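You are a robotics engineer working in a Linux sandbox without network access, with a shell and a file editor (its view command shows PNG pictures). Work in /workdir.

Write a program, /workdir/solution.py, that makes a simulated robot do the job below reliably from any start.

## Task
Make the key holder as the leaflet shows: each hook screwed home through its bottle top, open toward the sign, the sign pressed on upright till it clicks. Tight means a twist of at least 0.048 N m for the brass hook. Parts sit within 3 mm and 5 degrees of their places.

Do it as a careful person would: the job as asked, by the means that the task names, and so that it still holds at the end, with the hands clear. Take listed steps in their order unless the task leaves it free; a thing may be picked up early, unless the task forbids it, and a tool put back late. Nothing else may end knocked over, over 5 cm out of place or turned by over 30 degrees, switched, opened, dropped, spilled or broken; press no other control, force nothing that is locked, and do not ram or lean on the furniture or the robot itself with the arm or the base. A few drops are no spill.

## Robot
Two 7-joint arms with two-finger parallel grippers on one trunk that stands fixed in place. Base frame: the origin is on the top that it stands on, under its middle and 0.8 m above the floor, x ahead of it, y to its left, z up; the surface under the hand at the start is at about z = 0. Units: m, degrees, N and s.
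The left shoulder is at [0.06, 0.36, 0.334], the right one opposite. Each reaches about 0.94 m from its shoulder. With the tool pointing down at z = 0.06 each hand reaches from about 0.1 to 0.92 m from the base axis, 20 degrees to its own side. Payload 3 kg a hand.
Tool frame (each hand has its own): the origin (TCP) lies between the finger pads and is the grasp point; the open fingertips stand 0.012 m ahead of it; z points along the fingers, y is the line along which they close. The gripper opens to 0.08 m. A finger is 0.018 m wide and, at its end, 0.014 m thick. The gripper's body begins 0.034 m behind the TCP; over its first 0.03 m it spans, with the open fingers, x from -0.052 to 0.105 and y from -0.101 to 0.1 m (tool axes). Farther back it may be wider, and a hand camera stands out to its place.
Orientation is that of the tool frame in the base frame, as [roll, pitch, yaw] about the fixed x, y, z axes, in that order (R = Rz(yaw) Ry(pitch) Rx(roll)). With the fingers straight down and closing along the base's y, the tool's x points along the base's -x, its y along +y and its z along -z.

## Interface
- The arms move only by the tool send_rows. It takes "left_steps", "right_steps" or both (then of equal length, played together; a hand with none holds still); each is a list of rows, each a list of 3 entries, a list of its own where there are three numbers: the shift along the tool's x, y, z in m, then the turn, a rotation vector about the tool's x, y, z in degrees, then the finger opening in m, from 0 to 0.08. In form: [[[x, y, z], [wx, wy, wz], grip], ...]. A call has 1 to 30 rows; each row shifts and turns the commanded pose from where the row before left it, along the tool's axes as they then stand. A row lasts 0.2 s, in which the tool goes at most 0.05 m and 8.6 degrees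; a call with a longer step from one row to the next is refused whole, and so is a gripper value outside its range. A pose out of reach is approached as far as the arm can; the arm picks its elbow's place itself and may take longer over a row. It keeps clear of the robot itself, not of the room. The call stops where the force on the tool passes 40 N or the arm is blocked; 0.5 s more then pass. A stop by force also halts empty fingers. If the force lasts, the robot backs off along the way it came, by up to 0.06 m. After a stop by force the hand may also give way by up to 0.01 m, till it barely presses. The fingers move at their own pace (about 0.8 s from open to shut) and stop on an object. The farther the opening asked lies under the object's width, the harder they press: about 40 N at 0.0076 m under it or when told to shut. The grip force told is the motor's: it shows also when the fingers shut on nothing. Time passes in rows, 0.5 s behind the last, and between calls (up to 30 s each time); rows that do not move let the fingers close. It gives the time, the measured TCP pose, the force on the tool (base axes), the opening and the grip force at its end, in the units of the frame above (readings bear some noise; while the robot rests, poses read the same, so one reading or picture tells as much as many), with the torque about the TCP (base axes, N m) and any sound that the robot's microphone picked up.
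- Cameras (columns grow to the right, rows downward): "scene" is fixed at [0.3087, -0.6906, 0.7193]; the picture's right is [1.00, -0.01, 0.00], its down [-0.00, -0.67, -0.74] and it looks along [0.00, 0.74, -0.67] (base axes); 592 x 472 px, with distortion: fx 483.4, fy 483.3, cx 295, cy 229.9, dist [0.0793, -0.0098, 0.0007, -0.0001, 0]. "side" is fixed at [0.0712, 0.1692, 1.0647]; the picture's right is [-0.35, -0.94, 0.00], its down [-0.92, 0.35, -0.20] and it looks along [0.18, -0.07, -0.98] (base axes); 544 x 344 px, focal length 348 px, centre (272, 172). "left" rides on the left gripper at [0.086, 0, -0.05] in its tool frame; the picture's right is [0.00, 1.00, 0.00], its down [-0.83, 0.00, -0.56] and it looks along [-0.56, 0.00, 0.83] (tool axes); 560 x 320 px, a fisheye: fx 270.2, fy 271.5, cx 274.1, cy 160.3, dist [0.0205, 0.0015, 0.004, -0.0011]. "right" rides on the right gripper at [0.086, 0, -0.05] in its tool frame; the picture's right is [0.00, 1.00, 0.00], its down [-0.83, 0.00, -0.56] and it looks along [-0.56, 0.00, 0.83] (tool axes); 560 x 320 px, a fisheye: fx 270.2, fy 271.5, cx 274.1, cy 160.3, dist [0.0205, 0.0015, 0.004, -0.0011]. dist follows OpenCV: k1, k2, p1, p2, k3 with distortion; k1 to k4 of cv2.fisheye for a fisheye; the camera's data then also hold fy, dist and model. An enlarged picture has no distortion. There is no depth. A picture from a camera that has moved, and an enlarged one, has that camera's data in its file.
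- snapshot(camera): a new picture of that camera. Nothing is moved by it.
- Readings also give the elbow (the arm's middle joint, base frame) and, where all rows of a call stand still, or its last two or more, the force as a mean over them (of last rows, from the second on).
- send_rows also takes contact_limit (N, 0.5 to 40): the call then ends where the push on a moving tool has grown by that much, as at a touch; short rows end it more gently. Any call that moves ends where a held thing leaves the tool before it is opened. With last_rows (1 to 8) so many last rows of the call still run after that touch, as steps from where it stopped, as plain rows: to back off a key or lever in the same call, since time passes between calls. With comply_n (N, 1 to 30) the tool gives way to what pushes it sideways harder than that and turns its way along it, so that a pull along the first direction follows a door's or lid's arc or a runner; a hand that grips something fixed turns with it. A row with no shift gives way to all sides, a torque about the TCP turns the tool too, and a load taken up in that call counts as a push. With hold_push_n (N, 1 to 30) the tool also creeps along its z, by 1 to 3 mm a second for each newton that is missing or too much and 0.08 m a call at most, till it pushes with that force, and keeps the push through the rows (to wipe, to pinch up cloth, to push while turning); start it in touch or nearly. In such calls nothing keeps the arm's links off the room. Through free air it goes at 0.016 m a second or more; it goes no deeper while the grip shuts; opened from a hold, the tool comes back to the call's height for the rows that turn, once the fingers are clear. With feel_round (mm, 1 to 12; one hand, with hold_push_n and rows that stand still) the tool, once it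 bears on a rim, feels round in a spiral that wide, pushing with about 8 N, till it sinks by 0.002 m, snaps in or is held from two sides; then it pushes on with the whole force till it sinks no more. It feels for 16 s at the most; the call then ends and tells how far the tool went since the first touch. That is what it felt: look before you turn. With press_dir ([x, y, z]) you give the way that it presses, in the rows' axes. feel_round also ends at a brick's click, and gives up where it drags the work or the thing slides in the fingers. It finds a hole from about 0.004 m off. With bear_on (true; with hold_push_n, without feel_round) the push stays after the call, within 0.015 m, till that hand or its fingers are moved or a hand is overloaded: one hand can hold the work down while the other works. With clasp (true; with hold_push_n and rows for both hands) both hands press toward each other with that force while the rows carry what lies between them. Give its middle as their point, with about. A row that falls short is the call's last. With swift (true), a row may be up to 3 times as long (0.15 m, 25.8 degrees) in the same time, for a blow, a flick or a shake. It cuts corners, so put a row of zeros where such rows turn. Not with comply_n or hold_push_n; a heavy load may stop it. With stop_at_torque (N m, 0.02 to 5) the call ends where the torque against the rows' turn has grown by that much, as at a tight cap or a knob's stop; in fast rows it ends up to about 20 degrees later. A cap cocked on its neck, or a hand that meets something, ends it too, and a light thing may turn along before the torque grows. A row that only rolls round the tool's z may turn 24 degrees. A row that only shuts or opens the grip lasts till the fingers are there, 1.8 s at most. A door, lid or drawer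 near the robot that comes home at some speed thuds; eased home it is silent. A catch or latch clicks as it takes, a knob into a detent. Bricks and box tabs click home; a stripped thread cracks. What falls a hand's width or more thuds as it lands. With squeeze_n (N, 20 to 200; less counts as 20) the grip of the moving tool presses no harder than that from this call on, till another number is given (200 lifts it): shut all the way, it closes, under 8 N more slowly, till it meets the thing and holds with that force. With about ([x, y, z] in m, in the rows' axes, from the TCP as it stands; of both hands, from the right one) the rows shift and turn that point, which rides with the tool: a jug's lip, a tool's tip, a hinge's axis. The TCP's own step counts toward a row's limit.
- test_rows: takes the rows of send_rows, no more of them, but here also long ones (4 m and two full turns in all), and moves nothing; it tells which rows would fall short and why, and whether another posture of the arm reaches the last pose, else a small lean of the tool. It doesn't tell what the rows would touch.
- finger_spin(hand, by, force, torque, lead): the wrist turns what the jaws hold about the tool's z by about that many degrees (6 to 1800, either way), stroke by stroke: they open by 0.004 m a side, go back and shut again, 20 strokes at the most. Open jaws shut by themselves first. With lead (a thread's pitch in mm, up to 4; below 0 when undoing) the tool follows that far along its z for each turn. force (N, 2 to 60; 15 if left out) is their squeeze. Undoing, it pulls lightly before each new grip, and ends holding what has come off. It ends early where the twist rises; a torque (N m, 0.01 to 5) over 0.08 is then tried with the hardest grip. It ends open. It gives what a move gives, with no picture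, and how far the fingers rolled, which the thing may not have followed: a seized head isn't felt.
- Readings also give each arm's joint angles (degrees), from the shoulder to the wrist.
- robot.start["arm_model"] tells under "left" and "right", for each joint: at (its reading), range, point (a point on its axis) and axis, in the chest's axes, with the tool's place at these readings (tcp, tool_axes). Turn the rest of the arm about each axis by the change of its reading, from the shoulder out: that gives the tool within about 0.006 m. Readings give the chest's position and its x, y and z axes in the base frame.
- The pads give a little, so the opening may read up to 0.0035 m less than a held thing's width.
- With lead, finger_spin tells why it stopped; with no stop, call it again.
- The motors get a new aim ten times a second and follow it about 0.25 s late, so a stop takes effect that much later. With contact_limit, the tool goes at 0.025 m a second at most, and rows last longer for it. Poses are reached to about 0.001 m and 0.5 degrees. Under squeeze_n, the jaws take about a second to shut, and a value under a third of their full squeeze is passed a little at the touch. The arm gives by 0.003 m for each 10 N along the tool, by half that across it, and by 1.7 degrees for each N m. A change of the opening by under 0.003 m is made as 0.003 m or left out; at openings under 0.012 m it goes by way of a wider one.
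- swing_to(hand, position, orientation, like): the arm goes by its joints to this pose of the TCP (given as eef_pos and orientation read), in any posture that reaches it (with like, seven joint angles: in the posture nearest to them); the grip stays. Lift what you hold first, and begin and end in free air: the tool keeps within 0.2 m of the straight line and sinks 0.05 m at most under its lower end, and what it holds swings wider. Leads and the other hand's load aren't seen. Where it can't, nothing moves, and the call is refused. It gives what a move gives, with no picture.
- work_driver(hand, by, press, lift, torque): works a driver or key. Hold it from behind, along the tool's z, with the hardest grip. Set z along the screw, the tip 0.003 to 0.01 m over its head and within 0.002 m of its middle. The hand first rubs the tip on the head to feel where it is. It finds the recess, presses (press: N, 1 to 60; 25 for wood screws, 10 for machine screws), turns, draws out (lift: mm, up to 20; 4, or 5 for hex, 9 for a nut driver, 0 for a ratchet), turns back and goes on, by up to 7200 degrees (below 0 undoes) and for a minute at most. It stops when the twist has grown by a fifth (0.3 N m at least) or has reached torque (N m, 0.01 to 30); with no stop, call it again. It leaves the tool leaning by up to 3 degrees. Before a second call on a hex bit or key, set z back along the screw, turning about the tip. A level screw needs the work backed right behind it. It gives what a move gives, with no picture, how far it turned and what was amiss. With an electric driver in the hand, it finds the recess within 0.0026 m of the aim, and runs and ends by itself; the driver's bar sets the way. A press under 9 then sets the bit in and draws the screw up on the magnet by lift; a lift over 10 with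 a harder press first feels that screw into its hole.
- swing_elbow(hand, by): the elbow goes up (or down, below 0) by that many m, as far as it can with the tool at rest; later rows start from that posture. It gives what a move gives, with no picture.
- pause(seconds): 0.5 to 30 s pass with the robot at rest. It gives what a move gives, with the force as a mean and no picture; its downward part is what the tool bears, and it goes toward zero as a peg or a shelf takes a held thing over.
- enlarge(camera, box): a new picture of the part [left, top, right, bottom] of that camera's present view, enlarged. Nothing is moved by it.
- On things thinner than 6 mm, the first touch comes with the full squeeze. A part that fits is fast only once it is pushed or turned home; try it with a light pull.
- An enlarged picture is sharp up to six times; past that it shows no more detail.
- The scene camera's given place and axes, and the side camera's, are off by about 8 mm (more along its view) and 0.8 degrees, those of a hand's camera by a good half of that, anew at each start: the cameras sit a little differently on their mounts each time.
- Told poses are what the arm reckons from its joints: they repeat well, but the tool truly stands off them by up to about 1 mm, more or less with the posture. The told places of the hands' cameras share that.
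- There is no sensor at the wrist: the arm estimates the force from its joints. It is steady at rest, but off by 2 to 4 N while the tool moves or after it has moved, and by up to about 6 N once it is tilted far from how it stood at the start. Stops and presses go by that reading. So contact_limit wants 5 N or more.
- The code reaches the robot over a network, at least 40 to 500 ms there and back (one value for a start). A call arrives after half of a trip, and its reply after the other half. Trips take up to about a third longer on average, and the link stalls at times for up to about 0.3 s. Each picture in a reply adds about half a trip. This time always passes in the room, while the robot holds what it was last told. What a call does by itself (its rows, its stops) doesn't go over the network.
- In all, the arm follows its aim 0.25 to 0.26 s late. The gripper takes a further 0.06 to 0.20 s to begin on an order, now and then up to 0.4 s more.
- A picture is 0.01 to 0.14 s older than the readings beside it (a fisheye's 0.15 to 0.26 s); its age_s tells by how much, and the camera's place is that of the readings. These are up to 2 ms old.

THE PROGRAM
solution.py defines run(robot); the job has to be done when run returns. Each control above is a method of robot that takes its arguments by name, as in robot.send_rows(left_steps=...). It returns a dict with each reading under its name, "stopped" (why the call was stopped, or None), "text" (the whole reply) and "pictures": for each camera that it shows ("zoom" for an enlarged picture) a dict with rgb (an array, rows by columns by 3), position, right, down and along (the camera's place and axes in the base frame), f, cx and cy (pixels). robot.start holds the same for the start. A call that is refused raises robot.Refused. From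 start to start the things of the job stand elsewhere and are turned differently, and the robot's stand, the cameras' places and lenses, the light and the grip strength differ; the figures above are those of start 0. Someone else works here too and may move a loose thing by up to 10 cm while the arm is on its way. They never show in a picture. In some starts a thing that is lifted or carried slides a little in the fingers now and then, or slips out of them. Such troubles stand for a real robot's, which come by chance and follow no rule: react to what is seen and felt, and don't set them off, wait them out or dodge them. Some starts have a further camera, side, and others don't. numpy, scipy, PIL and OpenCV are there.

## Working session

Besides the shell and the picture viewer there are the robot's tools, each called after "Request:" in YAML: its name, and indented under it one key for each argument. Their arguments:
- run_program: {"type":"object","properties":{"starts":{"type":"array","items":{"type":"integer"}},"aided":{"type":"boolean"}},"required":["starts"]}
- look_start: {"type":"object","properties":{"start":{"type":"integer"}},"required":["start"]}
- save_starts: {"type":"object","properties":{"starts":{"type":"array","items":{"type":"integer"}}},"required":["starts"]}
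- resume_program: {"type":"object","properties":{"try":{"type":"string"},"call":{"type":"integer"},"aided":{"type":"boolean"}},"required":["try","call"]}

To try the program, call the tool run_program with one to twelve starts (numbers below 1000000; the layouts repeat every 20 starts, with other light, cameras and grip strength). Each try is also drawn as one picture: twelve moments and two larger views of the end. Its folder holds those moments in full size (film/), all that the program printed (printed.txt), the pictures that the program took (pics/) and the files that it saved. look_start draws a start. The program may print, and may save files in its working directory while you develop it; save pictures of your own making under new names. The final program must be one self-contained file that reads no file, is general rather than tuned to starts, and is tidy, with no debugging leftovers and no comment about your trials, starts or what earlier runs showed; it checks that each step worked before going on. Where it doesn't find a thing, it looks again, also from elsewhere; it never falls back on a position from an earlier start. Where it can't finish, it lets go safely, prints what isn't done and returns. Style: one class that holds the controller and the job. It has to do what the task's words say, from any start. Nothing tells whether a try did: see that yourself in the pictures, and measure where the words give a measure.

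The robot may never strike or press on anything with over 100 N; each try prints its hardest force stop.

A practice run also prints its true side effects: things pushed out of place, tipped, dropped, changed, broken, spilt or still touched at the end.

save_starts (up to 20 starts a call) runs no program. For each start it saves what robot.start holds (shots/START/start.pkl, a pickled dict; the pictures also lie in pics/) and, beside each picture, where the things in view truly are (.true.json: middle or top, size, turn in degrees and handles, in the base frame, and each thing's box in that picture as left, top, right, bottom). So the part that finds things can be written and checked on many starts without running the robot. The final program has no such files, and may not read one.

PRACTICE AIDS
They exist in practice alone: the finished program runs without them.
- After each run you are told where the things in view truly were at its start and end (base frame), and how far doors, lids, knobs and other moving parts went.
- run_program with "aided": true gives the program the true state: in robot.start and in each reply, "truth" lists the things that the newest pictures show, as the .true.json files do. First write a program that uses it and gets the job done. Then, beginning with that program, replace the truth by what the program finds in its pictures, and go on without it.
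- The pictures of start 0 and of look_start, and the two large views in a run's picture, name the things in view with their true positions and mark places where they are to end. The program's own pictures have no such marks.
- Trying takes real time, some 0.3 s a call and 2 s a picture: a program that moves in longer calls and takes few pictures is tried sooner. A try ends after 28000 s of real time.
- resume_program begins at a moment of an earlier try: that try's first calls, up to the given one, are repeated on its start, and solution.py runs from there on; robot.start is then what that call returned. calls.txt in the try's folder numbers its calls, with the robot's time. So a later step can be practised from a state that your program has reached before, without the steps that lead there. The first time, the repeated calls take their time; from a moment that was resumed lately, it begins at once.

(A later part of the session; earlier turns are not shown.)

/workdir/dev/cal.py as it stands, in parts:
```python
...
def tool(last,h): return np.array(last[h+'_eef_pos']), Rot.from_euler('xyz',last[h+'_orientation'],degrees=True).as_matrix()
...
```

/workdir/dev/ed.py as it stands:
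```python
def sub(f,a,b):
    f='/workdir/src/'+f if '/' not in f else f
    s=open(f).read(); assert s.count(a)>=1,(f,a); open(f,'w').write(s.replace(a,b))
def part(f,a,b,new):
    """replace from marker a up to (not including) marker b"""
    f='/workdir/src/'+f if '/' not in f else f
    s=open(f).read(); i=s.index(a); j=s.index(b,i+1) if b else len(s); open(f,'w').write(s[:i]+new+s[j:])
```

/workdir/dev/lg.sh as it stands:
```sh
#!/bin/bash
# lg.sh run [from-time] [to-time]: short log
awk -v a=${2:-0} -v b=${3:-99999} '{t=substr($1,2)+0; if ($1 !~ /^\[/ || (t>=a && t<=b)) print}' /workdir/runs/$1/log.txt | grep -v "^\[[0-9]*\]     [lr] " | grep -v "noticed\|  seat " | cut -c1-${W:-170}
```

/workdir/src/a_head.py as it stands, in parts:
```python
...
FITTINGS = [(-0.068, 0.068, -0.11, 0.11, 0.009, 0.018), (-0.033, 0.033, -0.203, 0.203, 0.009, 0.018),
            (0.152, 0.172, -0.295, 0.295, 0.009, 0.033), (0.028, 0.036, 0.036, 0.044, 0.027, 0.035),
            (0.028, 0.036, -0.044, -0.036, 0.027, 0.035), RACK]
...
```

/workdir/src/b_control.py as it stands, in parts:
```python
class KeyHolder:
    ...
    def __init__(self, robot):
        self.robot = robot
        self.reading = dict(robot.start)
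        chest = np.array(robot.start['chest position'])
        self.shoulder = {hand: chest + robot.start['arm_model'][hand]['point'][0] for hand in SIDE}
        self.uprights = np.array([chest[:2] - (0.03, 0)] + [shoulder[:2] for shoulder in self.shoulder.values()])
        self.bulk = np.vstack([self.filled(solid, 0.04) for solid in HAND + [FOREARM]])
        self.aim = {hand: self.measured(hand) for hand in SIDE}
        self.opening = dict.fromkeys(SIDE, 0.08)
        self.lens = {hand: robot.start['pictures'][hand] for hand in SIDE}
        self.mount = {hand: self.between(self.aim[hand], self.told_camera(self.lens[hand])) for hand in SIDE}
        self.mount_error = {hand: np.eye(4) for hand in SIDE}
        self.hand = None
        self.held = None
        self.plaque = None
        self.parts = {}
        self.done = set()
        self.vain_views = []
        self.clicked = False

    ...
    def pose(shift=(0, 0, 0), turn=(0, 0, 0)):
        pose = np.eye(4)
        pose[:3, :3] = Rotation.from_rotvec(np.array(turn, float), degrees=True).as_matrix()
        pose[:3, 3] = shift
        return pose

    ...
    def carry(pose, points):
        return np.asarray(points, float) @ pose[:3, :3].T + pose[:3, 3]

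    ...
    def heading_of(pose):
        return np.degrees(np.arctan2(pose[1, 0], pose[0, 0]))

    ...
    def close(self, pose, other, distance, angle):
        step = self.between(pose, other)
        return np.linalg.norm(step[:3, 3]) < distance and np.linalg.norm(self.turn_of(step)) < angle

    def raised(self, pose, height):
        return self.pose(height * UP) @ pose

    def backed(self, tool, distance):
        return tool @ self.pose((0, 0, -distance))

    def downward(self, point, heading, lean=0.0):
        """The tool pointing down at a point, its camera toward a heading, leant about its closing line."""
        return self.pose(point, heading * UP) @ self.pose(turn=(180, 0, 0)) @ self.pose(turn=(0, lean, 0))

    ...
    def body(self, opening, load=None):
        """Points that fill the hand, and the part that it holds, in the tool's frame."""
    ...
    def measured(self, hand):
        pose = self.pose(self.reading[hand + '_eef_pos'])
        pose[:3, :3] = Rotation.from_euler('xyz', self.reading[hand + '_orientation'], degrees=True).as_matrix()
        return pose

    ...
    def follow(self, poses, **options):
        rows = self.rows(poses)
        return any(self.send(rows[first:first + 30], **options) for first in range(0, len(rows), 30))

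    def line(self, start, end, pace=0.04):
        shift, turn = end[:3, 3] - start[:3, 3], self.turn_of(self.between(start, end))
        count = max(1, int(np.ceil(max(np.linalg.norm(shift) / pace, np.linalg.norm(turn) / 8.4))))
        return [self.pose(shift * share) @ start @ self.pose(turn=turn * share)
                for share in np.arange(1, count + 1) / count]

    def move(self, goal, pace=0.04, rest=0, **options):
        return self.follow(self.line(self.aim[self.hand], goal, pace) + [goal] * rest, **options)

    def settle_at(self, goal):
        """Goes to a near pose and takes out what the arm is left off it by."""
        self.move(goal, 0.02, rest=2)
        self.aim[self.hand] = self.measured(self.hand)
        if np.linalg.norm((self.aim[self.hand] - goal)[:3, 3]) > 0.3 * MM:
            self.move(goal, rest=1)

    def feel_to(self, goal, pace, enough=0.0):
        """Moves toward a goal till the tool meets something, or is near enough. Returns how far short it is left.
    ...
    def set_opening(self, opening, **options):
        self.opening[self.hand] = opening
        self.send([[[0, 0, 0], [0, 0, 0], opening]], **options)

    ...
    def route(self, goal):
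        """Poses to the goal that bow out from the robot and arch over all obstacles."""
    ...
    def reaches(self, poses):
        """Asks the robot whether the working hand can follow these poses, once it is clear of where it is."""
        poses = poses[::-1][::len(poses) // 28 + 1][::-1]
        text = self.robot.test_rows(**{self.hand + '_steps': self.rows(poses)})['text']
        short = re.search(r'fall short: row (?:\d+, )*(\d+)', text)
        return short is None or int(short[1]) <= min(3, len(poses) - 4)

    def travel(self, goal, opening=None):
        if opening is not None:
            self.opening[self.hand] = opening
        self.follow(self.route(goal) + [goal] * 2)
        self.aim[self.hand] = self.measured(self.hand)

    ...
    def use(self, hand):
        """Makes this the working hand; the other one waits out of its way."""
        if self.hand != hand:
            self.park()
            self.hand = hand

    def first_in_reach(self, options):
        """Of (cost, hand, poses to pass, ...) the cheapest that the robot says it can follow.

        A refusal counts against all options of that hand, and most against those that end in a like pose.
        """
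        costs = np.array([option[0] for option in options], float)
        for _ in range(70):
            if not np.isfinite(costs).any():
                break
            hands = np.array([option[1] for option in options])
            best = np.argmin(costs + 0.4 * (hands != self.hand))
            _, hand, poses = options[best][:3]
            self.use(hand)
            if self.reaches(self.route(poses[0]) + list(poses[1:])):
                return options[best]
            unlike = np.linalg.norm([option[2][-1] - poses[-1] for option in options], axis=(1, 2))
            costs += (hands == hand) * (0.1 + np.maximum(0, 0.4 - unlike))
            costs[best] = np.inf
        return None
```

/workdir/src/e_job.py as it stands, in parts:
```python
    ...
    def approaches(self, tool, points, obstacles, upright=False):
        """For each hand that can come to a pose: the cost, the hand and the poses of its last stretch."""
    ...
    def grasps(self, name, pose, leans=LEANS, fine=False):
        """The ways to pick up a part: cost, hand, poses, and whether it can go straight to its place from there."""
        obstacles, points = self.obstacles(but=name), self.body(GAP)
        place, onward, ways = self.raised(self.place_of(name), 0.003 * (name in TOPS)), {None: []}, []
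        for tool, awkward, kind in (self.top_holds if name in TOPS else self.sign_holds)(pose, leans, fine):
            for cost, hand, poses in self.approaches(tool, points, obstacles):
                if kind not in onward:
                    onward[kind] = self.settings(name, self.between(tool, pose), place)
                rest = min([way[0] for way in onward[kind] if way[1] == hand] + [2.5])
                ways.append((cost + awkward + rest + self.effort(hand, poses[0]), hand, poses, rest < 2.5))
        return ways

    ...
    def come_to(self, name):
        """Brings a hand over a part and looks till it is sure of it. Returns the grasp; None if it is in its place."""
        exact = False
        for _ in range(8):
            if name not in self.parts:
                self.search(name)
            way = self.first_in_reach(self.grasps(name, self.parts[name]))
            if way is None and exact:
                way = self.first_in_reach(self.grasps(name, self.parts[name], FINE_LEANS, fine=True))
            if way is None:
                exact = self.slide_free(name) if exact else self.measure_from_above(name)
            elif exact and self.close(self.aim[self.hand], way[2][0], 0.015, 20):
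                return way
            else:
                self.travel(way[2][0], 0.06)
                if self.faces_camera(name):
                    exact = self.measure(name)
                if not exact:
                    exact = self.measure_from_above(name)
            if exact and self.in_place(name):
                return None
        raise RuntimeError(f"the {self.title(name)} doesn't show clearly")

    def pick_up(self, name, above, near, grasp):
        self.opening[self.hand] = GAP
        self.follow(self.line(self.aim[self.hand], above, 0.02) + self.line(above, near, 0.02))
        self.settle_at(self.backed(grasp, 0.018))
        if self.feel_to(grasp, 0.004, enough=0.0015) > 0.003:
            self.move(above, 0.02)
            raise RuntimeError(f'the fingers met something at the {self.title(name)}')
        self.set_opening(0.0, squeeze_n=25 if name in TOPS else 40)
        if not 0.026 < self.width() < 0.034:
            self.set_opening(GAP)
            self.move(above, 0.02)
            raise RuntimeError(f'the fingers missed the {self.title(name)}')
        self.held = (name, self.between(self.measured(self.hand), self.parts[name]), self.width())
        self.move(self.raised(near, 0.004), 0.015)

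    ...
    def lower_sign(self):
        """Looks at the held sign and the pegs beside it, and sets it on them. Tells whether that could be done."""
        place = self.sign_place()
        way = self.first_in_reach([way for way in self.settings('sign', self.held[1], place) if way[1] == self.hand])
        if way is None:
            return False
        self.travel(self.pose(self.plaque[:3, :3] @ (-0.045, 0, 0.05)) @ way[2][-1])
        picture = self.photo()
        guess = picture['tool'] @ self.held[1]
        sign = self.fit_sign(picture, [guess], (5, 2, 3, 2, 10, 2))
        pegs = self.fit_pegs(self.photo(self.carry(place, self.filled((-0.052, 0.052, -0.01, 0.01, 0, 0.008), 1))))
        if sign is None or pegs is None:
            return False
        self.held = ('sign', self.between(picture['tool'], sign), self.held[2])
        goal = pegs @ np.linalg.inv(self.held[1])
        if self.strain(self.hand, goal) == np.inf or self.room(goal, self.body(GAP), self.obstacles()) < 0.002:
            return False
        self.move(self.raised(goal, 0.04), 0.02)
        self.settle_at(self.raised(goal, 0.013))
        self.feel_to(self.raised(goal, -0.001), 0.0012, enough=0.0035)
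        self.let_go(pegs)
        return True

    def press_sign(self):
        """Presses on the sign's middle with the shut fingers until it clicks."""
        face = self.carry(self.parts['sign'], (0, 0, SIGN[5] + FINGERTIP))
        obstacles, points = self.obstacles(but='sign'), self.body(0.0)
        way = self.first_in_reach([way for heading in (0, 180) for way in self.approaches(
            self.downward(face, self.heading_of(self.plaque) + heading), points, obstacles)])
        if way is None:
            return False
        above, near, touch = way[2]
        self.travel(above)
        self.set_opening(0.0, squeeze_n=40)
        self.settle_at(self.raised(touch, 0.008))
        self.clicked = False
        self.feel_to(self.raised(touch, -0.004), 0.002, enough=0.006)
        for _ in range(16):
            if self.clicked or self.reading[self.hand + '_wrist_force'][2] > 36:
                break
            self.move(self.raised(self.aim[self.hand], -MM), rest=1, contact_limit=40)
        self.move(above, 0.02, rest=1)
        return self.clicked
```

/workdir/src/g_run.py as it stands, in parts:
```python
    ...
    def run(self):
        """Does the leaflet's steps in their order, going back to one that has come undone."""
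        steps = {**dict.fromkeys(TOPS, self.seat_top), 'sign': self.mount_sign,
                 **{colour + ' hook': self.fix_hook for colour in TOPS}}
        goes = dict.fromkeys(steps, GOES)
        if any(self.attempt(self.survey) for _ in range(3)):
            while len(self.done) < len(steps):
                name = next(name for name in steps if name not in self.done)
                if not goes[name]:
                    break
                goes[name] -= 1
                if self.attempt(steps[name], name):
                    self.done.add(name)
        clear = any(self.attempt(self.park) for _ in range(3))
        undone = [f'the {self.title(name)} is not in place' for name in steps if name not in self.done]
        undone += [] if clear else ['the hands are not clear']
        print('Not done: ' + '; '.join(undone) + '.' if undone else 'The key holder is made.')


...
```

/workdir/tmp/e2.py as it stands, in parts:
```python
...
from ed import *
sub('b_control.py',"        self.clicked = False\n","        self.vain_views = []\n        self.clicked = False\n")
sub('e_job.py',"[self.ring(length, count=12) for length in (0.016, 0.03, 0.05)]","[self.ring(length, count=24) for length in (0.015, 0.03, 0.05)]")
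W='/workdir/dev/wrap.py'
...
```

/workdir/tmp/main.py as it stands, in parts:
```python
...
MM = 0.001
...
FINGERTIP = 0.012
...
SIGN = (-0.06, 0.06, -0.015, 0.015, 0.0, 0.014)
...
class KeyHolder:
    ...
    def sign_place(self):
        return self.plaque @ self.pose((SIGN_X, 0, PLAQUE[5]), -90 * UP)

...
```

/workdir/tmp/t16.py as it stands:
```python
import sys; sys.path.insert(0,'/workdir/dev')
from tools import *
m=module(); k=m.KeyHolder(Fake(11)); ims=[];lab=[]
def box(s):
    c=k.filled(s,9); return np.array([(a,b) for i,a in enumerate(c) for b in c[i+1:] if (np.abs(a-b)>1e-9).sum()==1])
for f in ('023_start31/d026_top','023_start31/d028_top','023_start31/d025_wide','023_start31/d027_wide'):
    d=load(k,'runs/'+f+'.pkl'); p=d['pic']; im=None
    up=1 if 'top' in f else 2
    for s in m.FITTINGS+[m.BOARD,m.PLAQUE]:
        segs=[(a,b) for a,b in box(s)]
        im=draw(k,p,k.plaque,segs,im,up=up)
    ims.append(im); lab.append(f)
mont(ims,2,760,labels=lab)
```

```bash
cd /workdir && sed -i 's/(0.152, 0.172, -0.295, 0.295, 0.009, 0.033)/(0.155, 0.175, -0.3, 0.3, 0.009, 0.033)/' src/a_head.py && python3 tmp/t16.py && cat dev/ed.py && cat shots/11/pics/000_scene.true.json | head -c 3000
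```

```text
def sub(f,a,b):
    f='/workdir/src/'+f if '/' not in f else f
    s=open(f).read(); assert s.count(a)>=1,(f,a); open(f,'w').write(s.replace(a,b))
def part(f,a,b,new):
    """replace from marker a up to (not including) marker b"""
    f='/workdir/src/'+f if '/' not in f else f
    s=open(f).read(); i=s.index(a); j=s.index(b,i+1) if b else len(s); open(f,'w').write(s[:i]+new+s[j:])
{"time_s": 0.0, "things": [{"name": "drilled red top", "centre": [0.308, 0.219, 0.015], "size": [0.03, 0.03, 0.012], "yaw": -88.0, "tilt": 0, "foot_top_z": [0.009, 0.021], "box": [294, 334, 314, 354]}, {"name": "drilled orange top", "centre": [0.397, 0.212, 0.015], "size": [0.03, 0.03, 0.012], "yaw": -74.0, "tilt": 0, "foot_top_z": [0.009, 0.021], "box": [241, 320, 260, 339]}, {"name": "drilled yellow top", "centre": [0.284, 0.319, 0.011], "size": [0.03, 0.03, 0.012], "yaw": -94.0, "tilt": 25, "foot_top_z": [-0.001, 0.024], "box": [292, 392, 314, 415]}, {"name": "drilled green top", "centre": [0.462, 0.276, 0.015], "size": [0.03, 0.03, 0.012], "yaw": -148.0, "tilt": 0, "foot_top_z": [0.009, 0.021], "box": [186, 342, 207, 363]}, {"name": "drilled blue top", "centre": [0.339, 0.27, 0.015], "size": [0.03, 0.03, 0.012], "yaw": -134.0, "tilt": 0, "foot_top_z": [0.009, 0.021], "box": [265, 356, 285, 376]}, {"name": "brass hook", "centre": [0.425, 0.11, 0.061], "size": [0.01, 0.05, 0.098], "yaw": -90.0, "tilt": 0, "foot_top_z": [0.012, 0.11], "box": [238, 240, 266, 276]}, {"name": "brass hook", "centre": [0.425, 0.035, 0.061], "size": [0.01, 0.05, 0.098], "yaw": -90.0, "tilt": 0, "foot_top_z": [0.012, 0.11], "box": [252, 213, 279, 249]}, {"name": "brass hook", "centre": [0.425, -0.04, 0.061], "size": [0.01, 0.05, 0.098], "yaw": -90.0, "tilt": 0, "foot_top_z": [0.012, 0.11], "box": [265, 189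, 290, 224]}, {"name": "brass hook", "centre": [0.425, -0.115, 0.061], "size": [0.01, 0.05, 0.098], "yaw": -90.0, "tilt": 0, "foot_top_z": [0.012, 0.11], "box": [276, 167, 301, 201]}, {"name": "brass hook", "centre": [0.425, -0.19, 0.061], "size": [0.01, 0.05, 0.098], "yaw": -90.0, "tilt": 0, "foot_top_z": [0.012, 0.11], "box": [286, 148, 310, 181]}, {"name": "white sign", "centre": [0.209, -0.084, 0.016], "size": [0.12, 0.03, 0.014], "yaw": -89.0, "tilt": 0, "foot_top_z": [0.009, 0.023], "box": [381, 211, 404, 258]}, {"name": "key holder leaflet", "centre": [0.651, 0.139, 0.133], "size": [0.42, 0.193, 0.265], "yaw": -98.0, "tilt": 0, "foot_top_z": [0.0, 0.265], "box": [-9, 87, 230, 388]}, {"name": "key holder board", "centre": [0.33, -0.04, 0.017], "size": [0.7, 0.29, 0.033], "yaw": -90.0, "tilt": 0, "foot_top_z": [0.0, 0.033], "box": [180, 141, 421, 419]}, {"name": "teal plaque", "centre": [0.295, -0.04, 0.022], "size": [0.38, 0.11, 0.026], "yaw": -90.0, "tilt": 0, "foot_top_z": [0.009, 0.035], "box": [289, 177, 388, 322]}, {"name": "silver top board", "centre": [0.36, 0.595, 0.024], "size": [0.389, 0.321, 0.009], "yaw": -88.0, "tilt": 0, "foot_top_z": [0.02, 0.029], "box": [76, 410, 349, 477]}, {"name": "wooden hanger", "centre": [0.668, 0.599, 0.006], "size": [0.447, 0.012, 0.153], "yaw": -88.0, "tilt": 90, "foot_top_z": [0.0, 0.012], "box": [-15, 388, 80, 479]}]}
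```

View /workdir/tmp/a.png

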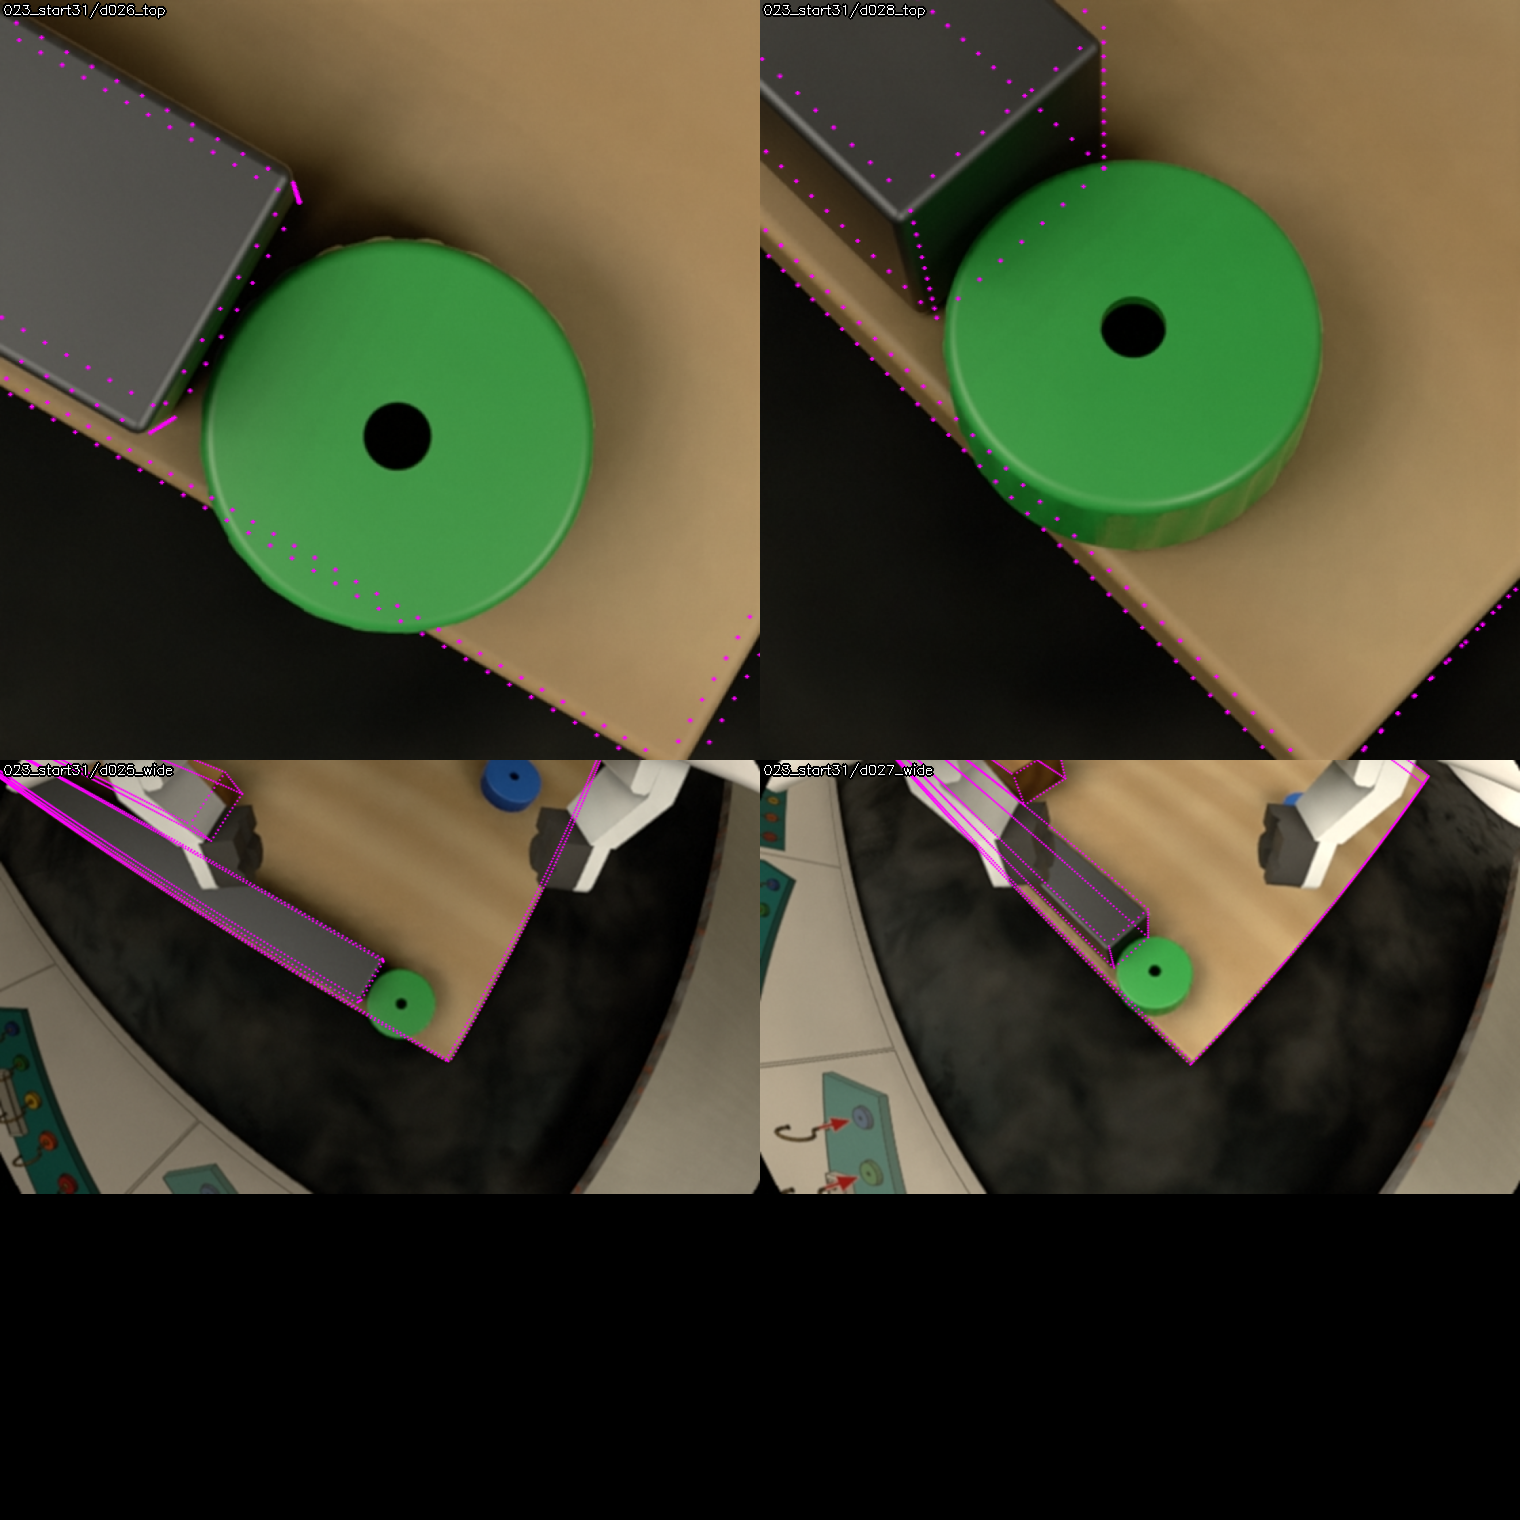

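```bash
cd /workdir && grep -h -A22 "pegs" runs/023_start23/log.txt | cut -c1-190 | head -40; echo; grep -h "slid" runs/02*/log.txt | sed 's/.*slid//' | tr -d '[]' | awk '{m=0; for(i=1;i<=3;i++){v=$i<0?-$i:$i; if(v>m)m=v}; print m}' | sort -n | tail -8; grep -l "left the fingers\|MOVED" runs/*/log.txt
```

```text
[299]  #46 pegs (([-0.7,  1. ,  0. ]), (-89.81))
[306]     r 12 C at [326.3 -51.2  45.3] off [ 0.2 -0.1  1.9] F [0.0, 0.3, 2.2] w 0.0294 Tz 0.28 hd -90.4 STOP 12 (right
[309]  #48 sign  [325.9 -88.9  34.6] tilt 0.1 yaw -90.0 err [-0.1  0.1 -0.4] ttilt 0 tyaw -90.0 share 0.89
[319]     r 7 C at [325.8 -88.7  54.7] off [-0.   0.2  5.1] F [-1.4, 1.1, -0.2] w 0.0 Tz 0.12 hd -179.6 STOP 7 (right
[320]     r 2 {'contact_limit': 40} at [325.6 -89.2  54.6] off [-0.2 -0.5  0.9] F [-0.5, 0.6, 3.6] w 0.0 Tz 0.14 hd -179.7 
[321]     r 2 {'contact_limit': 40} at [325.8 -88.9  54.6] off [-0.  -0.2  1.9] F [-1.4, 0.6, 6.0] w 0.0 Tz 0.11 hd -179.7 
[322]     r 2 {'contact_limit': 40} at [326.1 -88.8  54.2] off [ 0.3 -0.1  2.5] F [-2.2, -0.3, 9.0] w 0.0 Tz 0.08 hd -179.6 
[323]     r 2 {'contact_limit': 40} at [325.6 -88.8  53.3] off [-0.2 -0.1  2.6] F [-1.6, -1.6, 9.5] w 0.0 Tz 0.14 hd -179.7 heard: snap
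[324] == -> True
[324] == fix_hook red hook call 220
[330]  #49 hook  (([ 0.4, -0.5, -0.1]), ([ 0.1,  1. , -0.2]), 'tip', ([422.8,  59.9,  10.7]), 'yaw 0.0') share 0.90 ([0.425, 0.06, 0.061], -90.0, 0)
[333]     r 5 C at [425.   59.2 105.7] off [ 0.5 -0.6  0.2] F [-1.7, -0.1, 0.5] w 0.02 Tz 0.2 hd 0.4 
[338]  #50 hook held (([-0.2, -0.7, -0.1]), ([0. , 0.4, 0.4]), 'tip', ([272. ,  25.4,  47.3]), 'yaw 0.9') share 0.77 ([0.273, 0.026, 0.098], -89.0, 1)
[338]  #51 top red held [272.1  60.6  28.4] tilt 1.0 err [-0.9 -0.4 -0.6] ttilt 0 share 0.80 slid [ 0.   0.8 -0.2]
[345]     r 14 C at [272.9  60.4 110.9] off [ 0.3 -0.4  4.1] F [-2.0, -0.2, 1.0] w 0.003 Tz 0.27 hd -0.2 STOP 14 (right
[361]     r 8 T at [272.2  60.5 109.1] off [ 0.2 -0.1 -0.4] F [-2.6, 0.9, -0.1] w 0.0032 Tz 0.0 hd 171.8 
[370]     r 8 T at [272.6  60.1 108.7] off [ 0.6 -0.5 -0.8] F [0.5, -1.3, -0.9] w 0.0032 Tz 0.09 hd 171.8 
[380]     r 8 T at [272.7  60.6 108.9] off [ 0.7 -0.  -0.6] F [-0.4, 0.6, -0.6] w 0.0032 Tz 0.23 hd 171.9 
[390]     r 8 T at [272.9  60.6 108.6] off [ 0.9 -0.  -0.9] F [-0.1, -1.6, 1.3] w 0.0032 Tz 0.08 hd 171.7 
[400]     r 8 T at [272.2  60.4 109.1] off [ 0.2 -0.2 -0.4] F [-2.0, -0.1, -0.2] w 0.0034 Tz 0.12 hd 171.9 
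[412]     r 8 T at [272.5  60.6 109.5] off [ 0.5 -0.  -0. ] F [-2.1, 0.4, 0.0] w 0.0034 Tz 0.03 hd 171.7 
[422]     r 8 T at [272.8  60.1 108.9] off [ 0.8 -0.5 -0.6] F [-1.0, -0.9, 0.5] w 0.0034 Tz 0.17 hd 172.1 
[432]     r 8 T at [272.6  60.1 108.9] off [ 0.6 -0.5 -0.6] F [-1.3, -1.0, -0.3] w 0.0034 Tz 0.04 hd 172.2 

1.3
1.4
1.4
1.5
1.6
1.9
2.2
2.7
runs/022_start11/log.txt
```

```bash
cd /workdir && W=210 dev/lg.sh 023_start32 | sed -n '/mount_sign/,/fix_hook/p' | head -50
```

```text
[302] == mount_sign sign call 174
[302]   refused 0 of 0 [] FAILED
[308]  #38 sign  [ 300.3 -348.    12.2] tilt 22.4 yaw -179.0 err [ 0.3  1.  -0.8] ttilt 23 tyaw -179.0 share 0.90
[318]   refused 4 of 26 ['l [ 0.263 -0.354  0.024] t6 [ 0.68 75.89]', 'l [ 0.3   -0.353  0.024] t6 [  0.69 253.22]'] 
[323]  #40 sign  [ 301.3 -348.5   12.7] tilt 23.3 yaw -179.1 err [ 1.3  0.5 -0.3] ttilt 23 tyaw -179.0 share 0.88
[332]   refused 3 of 29 ['l [ 0.264 -0.353  0.023] t7 [ 0.69 75.64]', 'l [ 0.301 -0.353  0.023] t7 [  0.7  252.98]'] 
[337]  #42 sign  [ 301.2 -348.4   12.6] tilt 23.3 yaw -179.1 err [ 1.2  0.6 -0.4] ttilt 23 tyaw -179.0 share 0.88
[346]   refused 3 of 29 ['l [ 0.264 -0.353  0.023] t7 [ 0.69 75.66]', 'l [ 0.301 -0.353  0.023] t7 [  0.7  253.01]'] 
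[351]  #44 sign  [ 301.3 -348.4   12.9] tilt 23.3 yaw -179.0 err [ 1.3  0.6 -0.1] ttilt 23 tyaw -179.0 share 0.86
[361]   refused 3 of 29 ['l [ 0.264 -0.353  0.023] t7 [ 0.69 75.7 ]', 'l [ 0.301 -0.353  0.023] t7 [  0.7  253.05]'] 
[366]  #46 sign  [ 301.2 -348.4   12.6] tilt 23.3 yaw -179.0 err [ 1.2  0.6 -0.4] ttilt 23 tyaw -179.0 share 0.88
[375]   refused 3 of 29 ['l [ 0.264 -0.353  0.023] t7 [ 0.69 75.69]', 'l [ 0.301 -0.353  0.023] t7 [  0.7  253.04]'] 
[380]  #48 sign  [ 301.3 -348.5   12.8] tilt 23.3 yaw -179.0 err [ 1.3  0.5 -0.2] ttilt 23 tyaw -179.0 share 0.88
[389]   refused 3 of 29 ['l [ 0.264 -0.353  0.023] t7 [ 0.69 75.73]', 'l [ 0.301 -0.353  0.023] t7 [  0.7  253.08]'] 
[394]  #50 sign  [ 301.2 -348.2   12.9] tilt 23.1 yaw -179.0 err [ 1.2  0.8 -0.1] ttilt 23 tyaw -179.0 share 0.85
[403]   refused 3 of 30 ['l [ 0.264 -0.353  0.023] t7 [ 0.69 75.71]', 'l [ 0.301 -0.353  0.023] t7 [  0.7  253.05]'] 
[408]  #52 sign  [ 301.2 -348.2   12.8] tilt 23.1 yaw -179.0 err [ 1.2  0.8 -0.2] ttilt 23 tyaw -179.0 share 0.87
[408] TROUBLE RuntimeError("the sign doesn't show clearly")
[408] == -> False
[408] == mount_sign sign call 234
[418]   refused 3 of 30 ['l [ 0.264 -0.353  0.023] t7 [ 0.69 75.69]', 'l [ 0.301 -0.353  0.023] t7 [  0.7  253.04]'] 
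[422]  #54 sign  [ 301.4 -348.3   12.8] tilt 23.3 yaw -179.1 err [ 1.4  0.7 -0.2] ttilt 23 tyaw -179.0 share 0.87
[432]   refused 3 of 29 ['l [ 0.264 -0.353  0.023] t7 [ 0.69 75.68]', 'l [ 0.301 -0.353  0.023] t7 [  0.7  253.02]'] 
[436]  #56 sign  [ 301.2 -348.4   12.8] tilt 23.1 yaw -179.0 err [ 1.2  0.6 -0.2] ttilt 23 tyaw -179.0 share 0.88
[446]   refused 3 of 30 ['l [ 0.264 -0.353  0.023] t7 [ 0.69 75.68]', 'l [ 0.301 -0.353  0.023] t7 [  0.7  253.02]'] 
[451]  #58 sign  [ 301.3 -348.4   12.7] tilt 23.2 yaw -179.0 err [ 1.3  0.6 -0.3] ttilt 23 tyaw -179.0 share 0.87
[460]   refused 3 of 30 ['l [ 0.264 -0.353  0.023] t7 [ 0.69 75.69]', 'l [ 0.301 -0.353  0.023] t7 [  0.7  253.04]'] 
[465]  #60 sign  [ 301.3 -348.4   12.6] tilt 23.1 yaw -179.0 err [ 1.3  0.6 -0.4] ttilt 23 tyaw -179.0 share 0.86
[474]   refused 3 of 30 ['l [ 0.264 -0.353  0.023] t7 [ 0.69 75.7 ]', 'l [ 0.301 -0.353  0.023] t7 [  0.7  253.05]'] 
[479]  #62 sign  [ 301.3 -348.3   12.7] tilt 23.0 yaw -179.0 err [ 1.3  0.7 -0.3] ttilt 23 tyaw -179.0 share 0.87
[489]   refused 3 of 30 ['l [ 0.264 -0.353  0.023] t7 [ 0.69 75.67]', 'l [ 0.301 -0.353  0.023] t7 [  0.7  253.01]'] 
[494]  #64 sign  [ 301.4 -348.4   12.7] tilt 23.2 yaw -179.0 err [ 1.4  0.6 -0.3] ttilt 23 tyaw -179.0 share 0.86
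[503]   refused 3 of 30 ['l [ 0.264 -0.353  0.023] t7 [ 0.69 75.7 ]', 'l [ 0.301 -0.353  0.023] t7 [  0.7  253.04]'] 
[508]  #66 sign  [ 301.1 -348.3   13. ] tilt 23.3 yaw -179.0 err [1.1 0.7 0. ] ttilt 23 tyaw -179.0 share 0.88
[517]   refused 3 of 30 ['l [ 0.264 -0.353  0.023] t7 [ 0.69 75.72]', 'l [ 0.301 -0.353  0.023] t7 [  0.7  253.07]'] 
[522]  #68 sign  [ 301.3 -348.4   12.7] tilt 23.2 yaw -179.0 err [ 1.3  0.6 -0.3] ttilt 23 tyaw -179.0 share 0.87
[522] TROUBLE RuntimeError("the sign doesn't show clearly")
[522] == -> False
[522] == mount_sign sign call 298
[532]   refused 3 of 30 ['l [ 0.264 -0.353  0.023] t7 [ 0.69 75.71]', 'l [ 0.301 -0.353  0.023] t7 [  0.7  253.06]'] 
[536]  #70 sign  [ 301.2 -348.2   12.4] tilt 23.3 yaw -179.0 err [ 1.2  0.8 -0.6] ttilt 23 tyaw -179.0 share 0.86
[546]   refused 3 of 29 ['l [ 0.264 -0.353  0.022] t7 [ 0.69 75.72]', 'l [ 0.301 -0.353  0.023] t7 [  0.7  253.07]'] 
[551]  #72 sign  [ 301.2 -348.4   12.8] tilt 23.1 yaw -179.0 err [ 1.2  0.6 -0.2] ttilt 23 tyaw -179.0 share 0.87
[560]   refused 3 of 30 ['l [ 0.264 -0.353  0.023] t7 [ 0.69 75.7 ]', 'l [ 0.301 -0.353  0.023] t7 [  0.7  253.04]'] 
[565]  #74 sign  [ 301.5 -348.5   12.6] tilt 23.1 yaw -179.0 err [ 1.5  0.5 -0.4] ttilt 23 tyaw -179.0 share 0.87
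[575]   refused 3 of 30 ['l [ 0.264 -0.353  0.023] t7 [ 0.69 75.67]', 'l [ 0.302 -0.353  0.023] t7 [  0.7  253.02]'] 
[580]  #76 sign  [ 301.3 -348.3   12.5] tilt 23.1 yaw -179.0 err [ 1.3  0.7 -0.5] ttilt 23 tyaw -179.0 share 0.87
[590]   refused 3 of 30 ['l [ 0.264 -0.353  0.023] t7 [ 0.69 75.67]', 'l [ 0.301 -0.353  0.023] t7 [  0.7  253.01]'] 
[594]  #78 sign  [ 301.4 -348.4   12.6] tilt 23.1 yaw -179.0 err [ 1.4  0.6 -0.4] ttilt 23 tyaw -179.0 share 0.87
[604]   refused 3 of 30 ['l [ 0.264 -0.353  0.023] t7 [ 0.69 75.69]', 'l [ 0.301 -0.353  0.023] t7 [  0.7  253.04]'] 
```

```bash
cd /workdir && grep -B6 -A3 "left the fingers\|MOVED" runs/022_start11/log.txt | cut -c1-200 | head -30; grep -h -A1 " pegs" runs/02[0-3]*/log.txt | grep -v pegs | head -0; for r in runs/02[0-3]*; do grep -h "snap" $r/log.txt | cut -c1-150 | sed "s|^|$r |"; done; grep -h "sign  \[32" runs/02[0-3]*/log.txt | cut -c1-120
```

```text
[209]   refused 0 of 0 [] FAILED
[216]  #26 top green  [462.  275.2  14.9] tilt 2.1 err [ 0.  -0.8 -0.1] ttilt 0 share 0.97 
[216]   refused 0 of 0 [] FAILED
[216]   refused 0 of 0 [] FAILED
[216]  slide free green
[247]     r 8 C at [461.9 275.3  32.8] off [0.1 0.2 2.9] F [1.1, -0.6, 5.0] w 0.0 Tz 0.0 hd -179.9 
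[249]   MOVED green [0.462 0.276 0.015] [0.448 0.277 0.015] 0
[258]  #28 top green  [447. 276.  15.] tilt 0.7 err [-1. -1.  0.] ttilt 0 share 1.00 
[272]  #30 top green  [448.9 276.6  15.2] tilt 0.1 err [ 0.9 -0.4  0.2] ttilt 0 share 1.00 
[283]     l 5 C at [449.  276.3  26. ] off [ 0.1 -0.3 -0.5] F [-0.4, -0.6, 1.2] w 0.0381 Tz 0.05 hd 134.9 
runs/022_start16 [315]     l 2 {'contact_limit': 40} at [327.8   8.6  52.8] off [-0.   0.2  3.7] F [-3.3, 3.9, 13.8] w 0.0 Tz 0.31 hd 179.9 heard: snap
runs/022_start2 [481]     r 2 {'contact_limit': 40} at [325.9 -90.6  53.5] off [-0.3 -0.2  2.8] F [-2.7, -3.8, 15.9] w 0.0 Tz 0.12 hd 179.8 heard: snap
runs/023_start23 [323]     r 2 {'contact_limit': 40} at [325.6 -88.8  53.3] off [-0.2 -0.1  2.6] F [-1.6, -1.6, 9.5] w 0.0 Tz 0.14 hd -179.7 heard: snap
runs/023_start28 [308]     l 2 {'contact_limit': 40} at [327.3 -91.3  53.4] off [ 0.2 -0.4  8.7] F [-2.5, 7.1, 24.1] w 0.0 Tz -0.15 hd 179.9 heard: snap
runs/023_start32 [1249]     r 2 {'contact_limit': 40} at [327.2  12.4  53.5] off [-0.3 -0.2  3.8] F [-0.2, 0.2, 12.2] w 0.0 Tz 0.02 hd 179.8 heard: snap
[300]  #44 sign  [327.6   8.7  34.5] tilt 0.6 yaw -90.1 err [-0.4 -1.3 -0.5] ttilt 0 tyaw -90.0 share 0.93
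[466]  #52 sign  [326.4 -90.4  35. ] tilt 0.3 yaw -90.3 err [-0.6 -0.4 -0. ] ttilt 0 tyaw -90.0 share 0.90
[309]  #48 sign  [325.9 -88.9  34.6] tilt 0.1 yaw -90.0 err [-0.1  0.1 -0.4] ttilt 0 tyaw -90.0 share 0.89
[289]  #44 sign  [327.  -90.8  34.4] tilt 0.3 yaw -89.7 err [ 1.  -0.8 -0.6] ttilt 0 tyaw -90.0 share 0.98
[1231]  #166 sign  [327.1  12.3  35.7] tilt 0.9 yaw -90.1 err [0.1 1.3 0.7] ttilt 0 tyaw -90.0 share 0.95grep: runs/020_start12/log.txt: No such file or directory
grep: runs/020_start16/log.txt: No such file or directory
grep: runs/020_start4/log.txt: No such file or directory
grep: runs/020_start6/log.txt: No such file or directory
grep: runs/021_start6/log.txt: No such file or directory
```

```bash
cd /workdir && cp -r src tmp/src_bak_1230 && cat > tmp/e1.py <<'EOF'
import sys; sys.path.insert(0,'/workdir/dev')
from ed import *
sub('b_control.py',"        self.vain_views = []\n","        self.vain_views, self.refusals, self.blocked_grasps = [], [], []\n")
part('b_control.py',"    def first_in_reach(self, options):",None,'''    def first_in_reach(self, options):
        """Of (cost, hand, poses to pass, ...) the cheapest that the robot says it can follow.

        A refusal counts against that hand's options at that place, and most against those that end in a like pose.
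        """
        costs, hands = np.array([option[0] for option in options], float), np.array([option[1] for option in options])
        ends = np.reshape([option[2][-1] for option in options], (-1, 4, 4))

        def doubt(hand, refused):
            there = (hands == hand) & (np.linalg.norm((ends - refused)[:, :3, 3], axis=1) < 0.13)
            return there * (0.1 + np.maximum(0, 0.4 - np.linalg.norm(ends - refused, axis=(1, 2))))

        costs += sum(doubt(*refusal) for refusal in self.refusals)
        for _ in range(70):
            if not np.isfinite(costs).any():
                break
            best = np.argmin(costs + 0.4 * (hands != self.hand))
            _, hand, poses = options[best][:3]
            self.use(hand)
            if self.reaches(self.route(poses[0]) + list(poses[1:])):
                return options[best]
            self.refusals.append((hand, poses[-1]))
            costs += doubt(hand, poses[-1])
            costs[best] = np.inf
        return None
''')
sub('e_job.py','''fine):
            for cost, hand, poses in self.approaches(tool, points, obstacles):
                if kind''','''fine):
            if any(np.linalg.norm((tool - other)[:2, 3]) < 0.012 and abs(tool[:3, 1] @ other[:3, 1]) > 0.95
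                   for other in self.blocked_grasps):
                continue
            for cost, hand, poses in self.approaches(tool, points, obstacles):
                if kind''')
sub('e_job.py','''        self.follow(self.line(self.aim[self.hand], above, 0.02) + self.line(above, near, 0.02))
        self.settle_at(self.backed(grasp, 0.018))
        if self.feel_to(grasp, 0.004, enough=0.0015) > 0.003:
''','''        self.move(above, 0.02)
        self.settle_at(near)
        if self.feel_to(grasp, 0.004, enough=0.0015) > 0.003:
            self.blocked_grasps.append(grasp)
''')
sub('e_job.py','''        exact = False
        for _ in range(8):
''','''        exact = False
        for detours in range(8):
''')
sub('e_job.py','''            elif exact and self.close(self.aim[self.hand], way[2][0], 0.015, 20):
                return way
''','''            elif exact and self.close(self.aim[self.hand], way[2][0], 0.015, 20):
                return way
            elif exact and detours > 3:
                self.travel(way[2][0], 0.06)
                return way
''')
sub('e_job.py','''        place = self.sign_place()
        way = self.first''','''        place, self.clicked = self.sign_place(), False
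        way = self.first''')
part('e_job.py',"    def press_sign(self):",None,'''    def press_sign(self):
        """Presses on the sign's middle with the shut fingers. Tells whether it clicked or lay home under full force."""
        face = self.carry(self.sign_place(), (0, 0, SIGN[5] + FINGERTIP))
        obstacles, points = self.obstacles(but='sign'), self.body(0.0)
        way = self.first_in_reach([way for heading in (0, 180) for way in self.approaches(
            self.downward(face, self.heading_of(self.plaque) + heading), points, obstacles)])
        if way is None:
            return False
        above, _, touch = way[2]
        self.travel(above)
        self.set_opening(0.0, squeeze_n=40)
        self.settle_at(self.raised(touch, 0.011))
        self.feel_to(self.raised(touch, -0.003), 0.002, enough=0.006)
        for _ in range(18):
            full_force = self.reading[self.hand + '_wrist_force'][2] > 34
            if self.clicked or full_force:
                break
            self.move(self.raised(self.aim[self.hand], -MM), rest=1, contact_limit=40)
        home = full_force and (self.measured(self.hand) - touch)[2, 3] < MM
        self.move(above, 0.02, rest=1)
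        return self.clicked or home

''')
sub('g_run.py','''                    self.done.add(name)
''','''                    self.done.add(name)
                    self.refusals = []
''')
EOF
python3 tmp/e1.py && cat tmp/t2.py && cat tmp/t15.py
```

```text
import sys,time; sys.path.insert(0,'dev')
from tools import *
import importlib.util as iu; _s=iu.spec_from_file_location('main','/workdir/tmp/main.py'); m=iu.module_from_spec(_s); _s.loader.exec_module(m)
def layout(s):
    T={}
    for f in sorted(glob.glob(f'shots/{s}/pics/*.true.json')):
        for t in json.load(open(f))['things']:
            if 'centre' in t: T[(t['name'],tuple(t['centre']))]=t
    return list(T.values())
def setup(s):
    k=m.KeyHolder(Fake(s)); L=layout(s); y0=np.mean([t['centre'][1] for t in L if 'hook' in t['name']])
    k.plaque=k.pose((0.295,y0,0))
    for c in m.TOPS: k.parts[c+' hook']=k.rack_place(c)
    for t in L:
        if 'drilled' in t['name']:
            c=t['name'].split()[1]; p=k.resting(c,t['centre'])
            if t['tilt']:
                ax=k.swing(p[:3,2]); ax=ax/max(np.linalg.norm(ax),1e-9)*t['tilt']; p=k.pose(t['centre'],ax)@k.pose((0,0,-0.006))
            k.parts[c]=p
        if 'sign' in t['name']: k.parts['sign']=k.pose(t['centre'],(0,0,t['yaw']))@k.pose(turn=(-t['tilt'],0,0))@k.pose((0,0,-0.007))
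    return k
if __name__=='__main__':
  for s in map(int,sys.argv[1:]):
    k=setup(s); out=[]; t0=time.time()
    for n in k.loose():
        W=sorted(k.grasps(n,k.parts[n]),key=lambda w:w[0])
        if len(W)<12:
            out.append('[%d]'%len(W)); W=sorted(k.grasps(n,k.parts[n],m.FINE_LEANS,True),key=lambda w:w[0])
        if W:
            w=W[0]; h=k.between(k.parts[n],w[2][-1]); out.append(f"{n[:3]}:{len(W)} c{w[0]:.1f} {w[1][0]} t{k.tilt_of(w[2][-1]):.0f} l{k.tilt_of(h):.0f} {'D' if w[3] else 'R'}")
        else: out.append(n[:3]+':NONE')
        k.parts[n]=k.place_of(n)
    print(s,' | '.join(out),round(time.time()-t0,1))
import sys; sys.path.insert(0,'tmp'); sys.argv=sys.argv[:1]
from t2 import *
k=setup(11); name='sign'
for c in m.TOPS: k.parts[c]=k.seat(c)
start,obstacles,shut=k.parts[name],k.obstacles(but=name),k.body(0.0)
solid=k.shape(name)[0][0]; part=k.filled(solid[:4]+(0.006,0.006),0.01); face=k.carry(start,solid[5]*m.UP)+m.FINGERTIP*m.UP
for shift in np.vstack([k.ring(l,count=24) for l in (0.015,0.03,0.05)]):
    end=k.resting(name,start[:3,3]+shift,k.heading_of(start)); x,y,z=k.between(k.plaque,end)[:3,3]
    if not (m.BOARD[0]+0.006<x<m.BOARD[1]-0.006 and abs(y)<m.BOARD[3]-0.02 and z<start[2,3]+0.004): continue
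    r=min(k.room(k.pose(-shift*s)@end,part,obstacles) for s in (0,.25,.5,.75))
    if r<0.001: continue
    G=k.grasps(name,end,(0,)); G2=k.grasps(name,end,(0,15,-15,30))
    if G: print(np.round(shift,3),round(r,4),len(G),len(G2),sum(len(k.approaches(k.downward(face,h),shut,obstacles)) for h in range(0,360,15)))
    if 0:
     for tool,_,_ in k.sign_holds(end,(0,),False)[::3]: print('   ',[round(k.strain(h,tool),1) for h in m.SIDE],round(k.room(tool,k.body(m.GAP),obstacles),4),round(k.elbow_room('left',tool),2),end=';')
```

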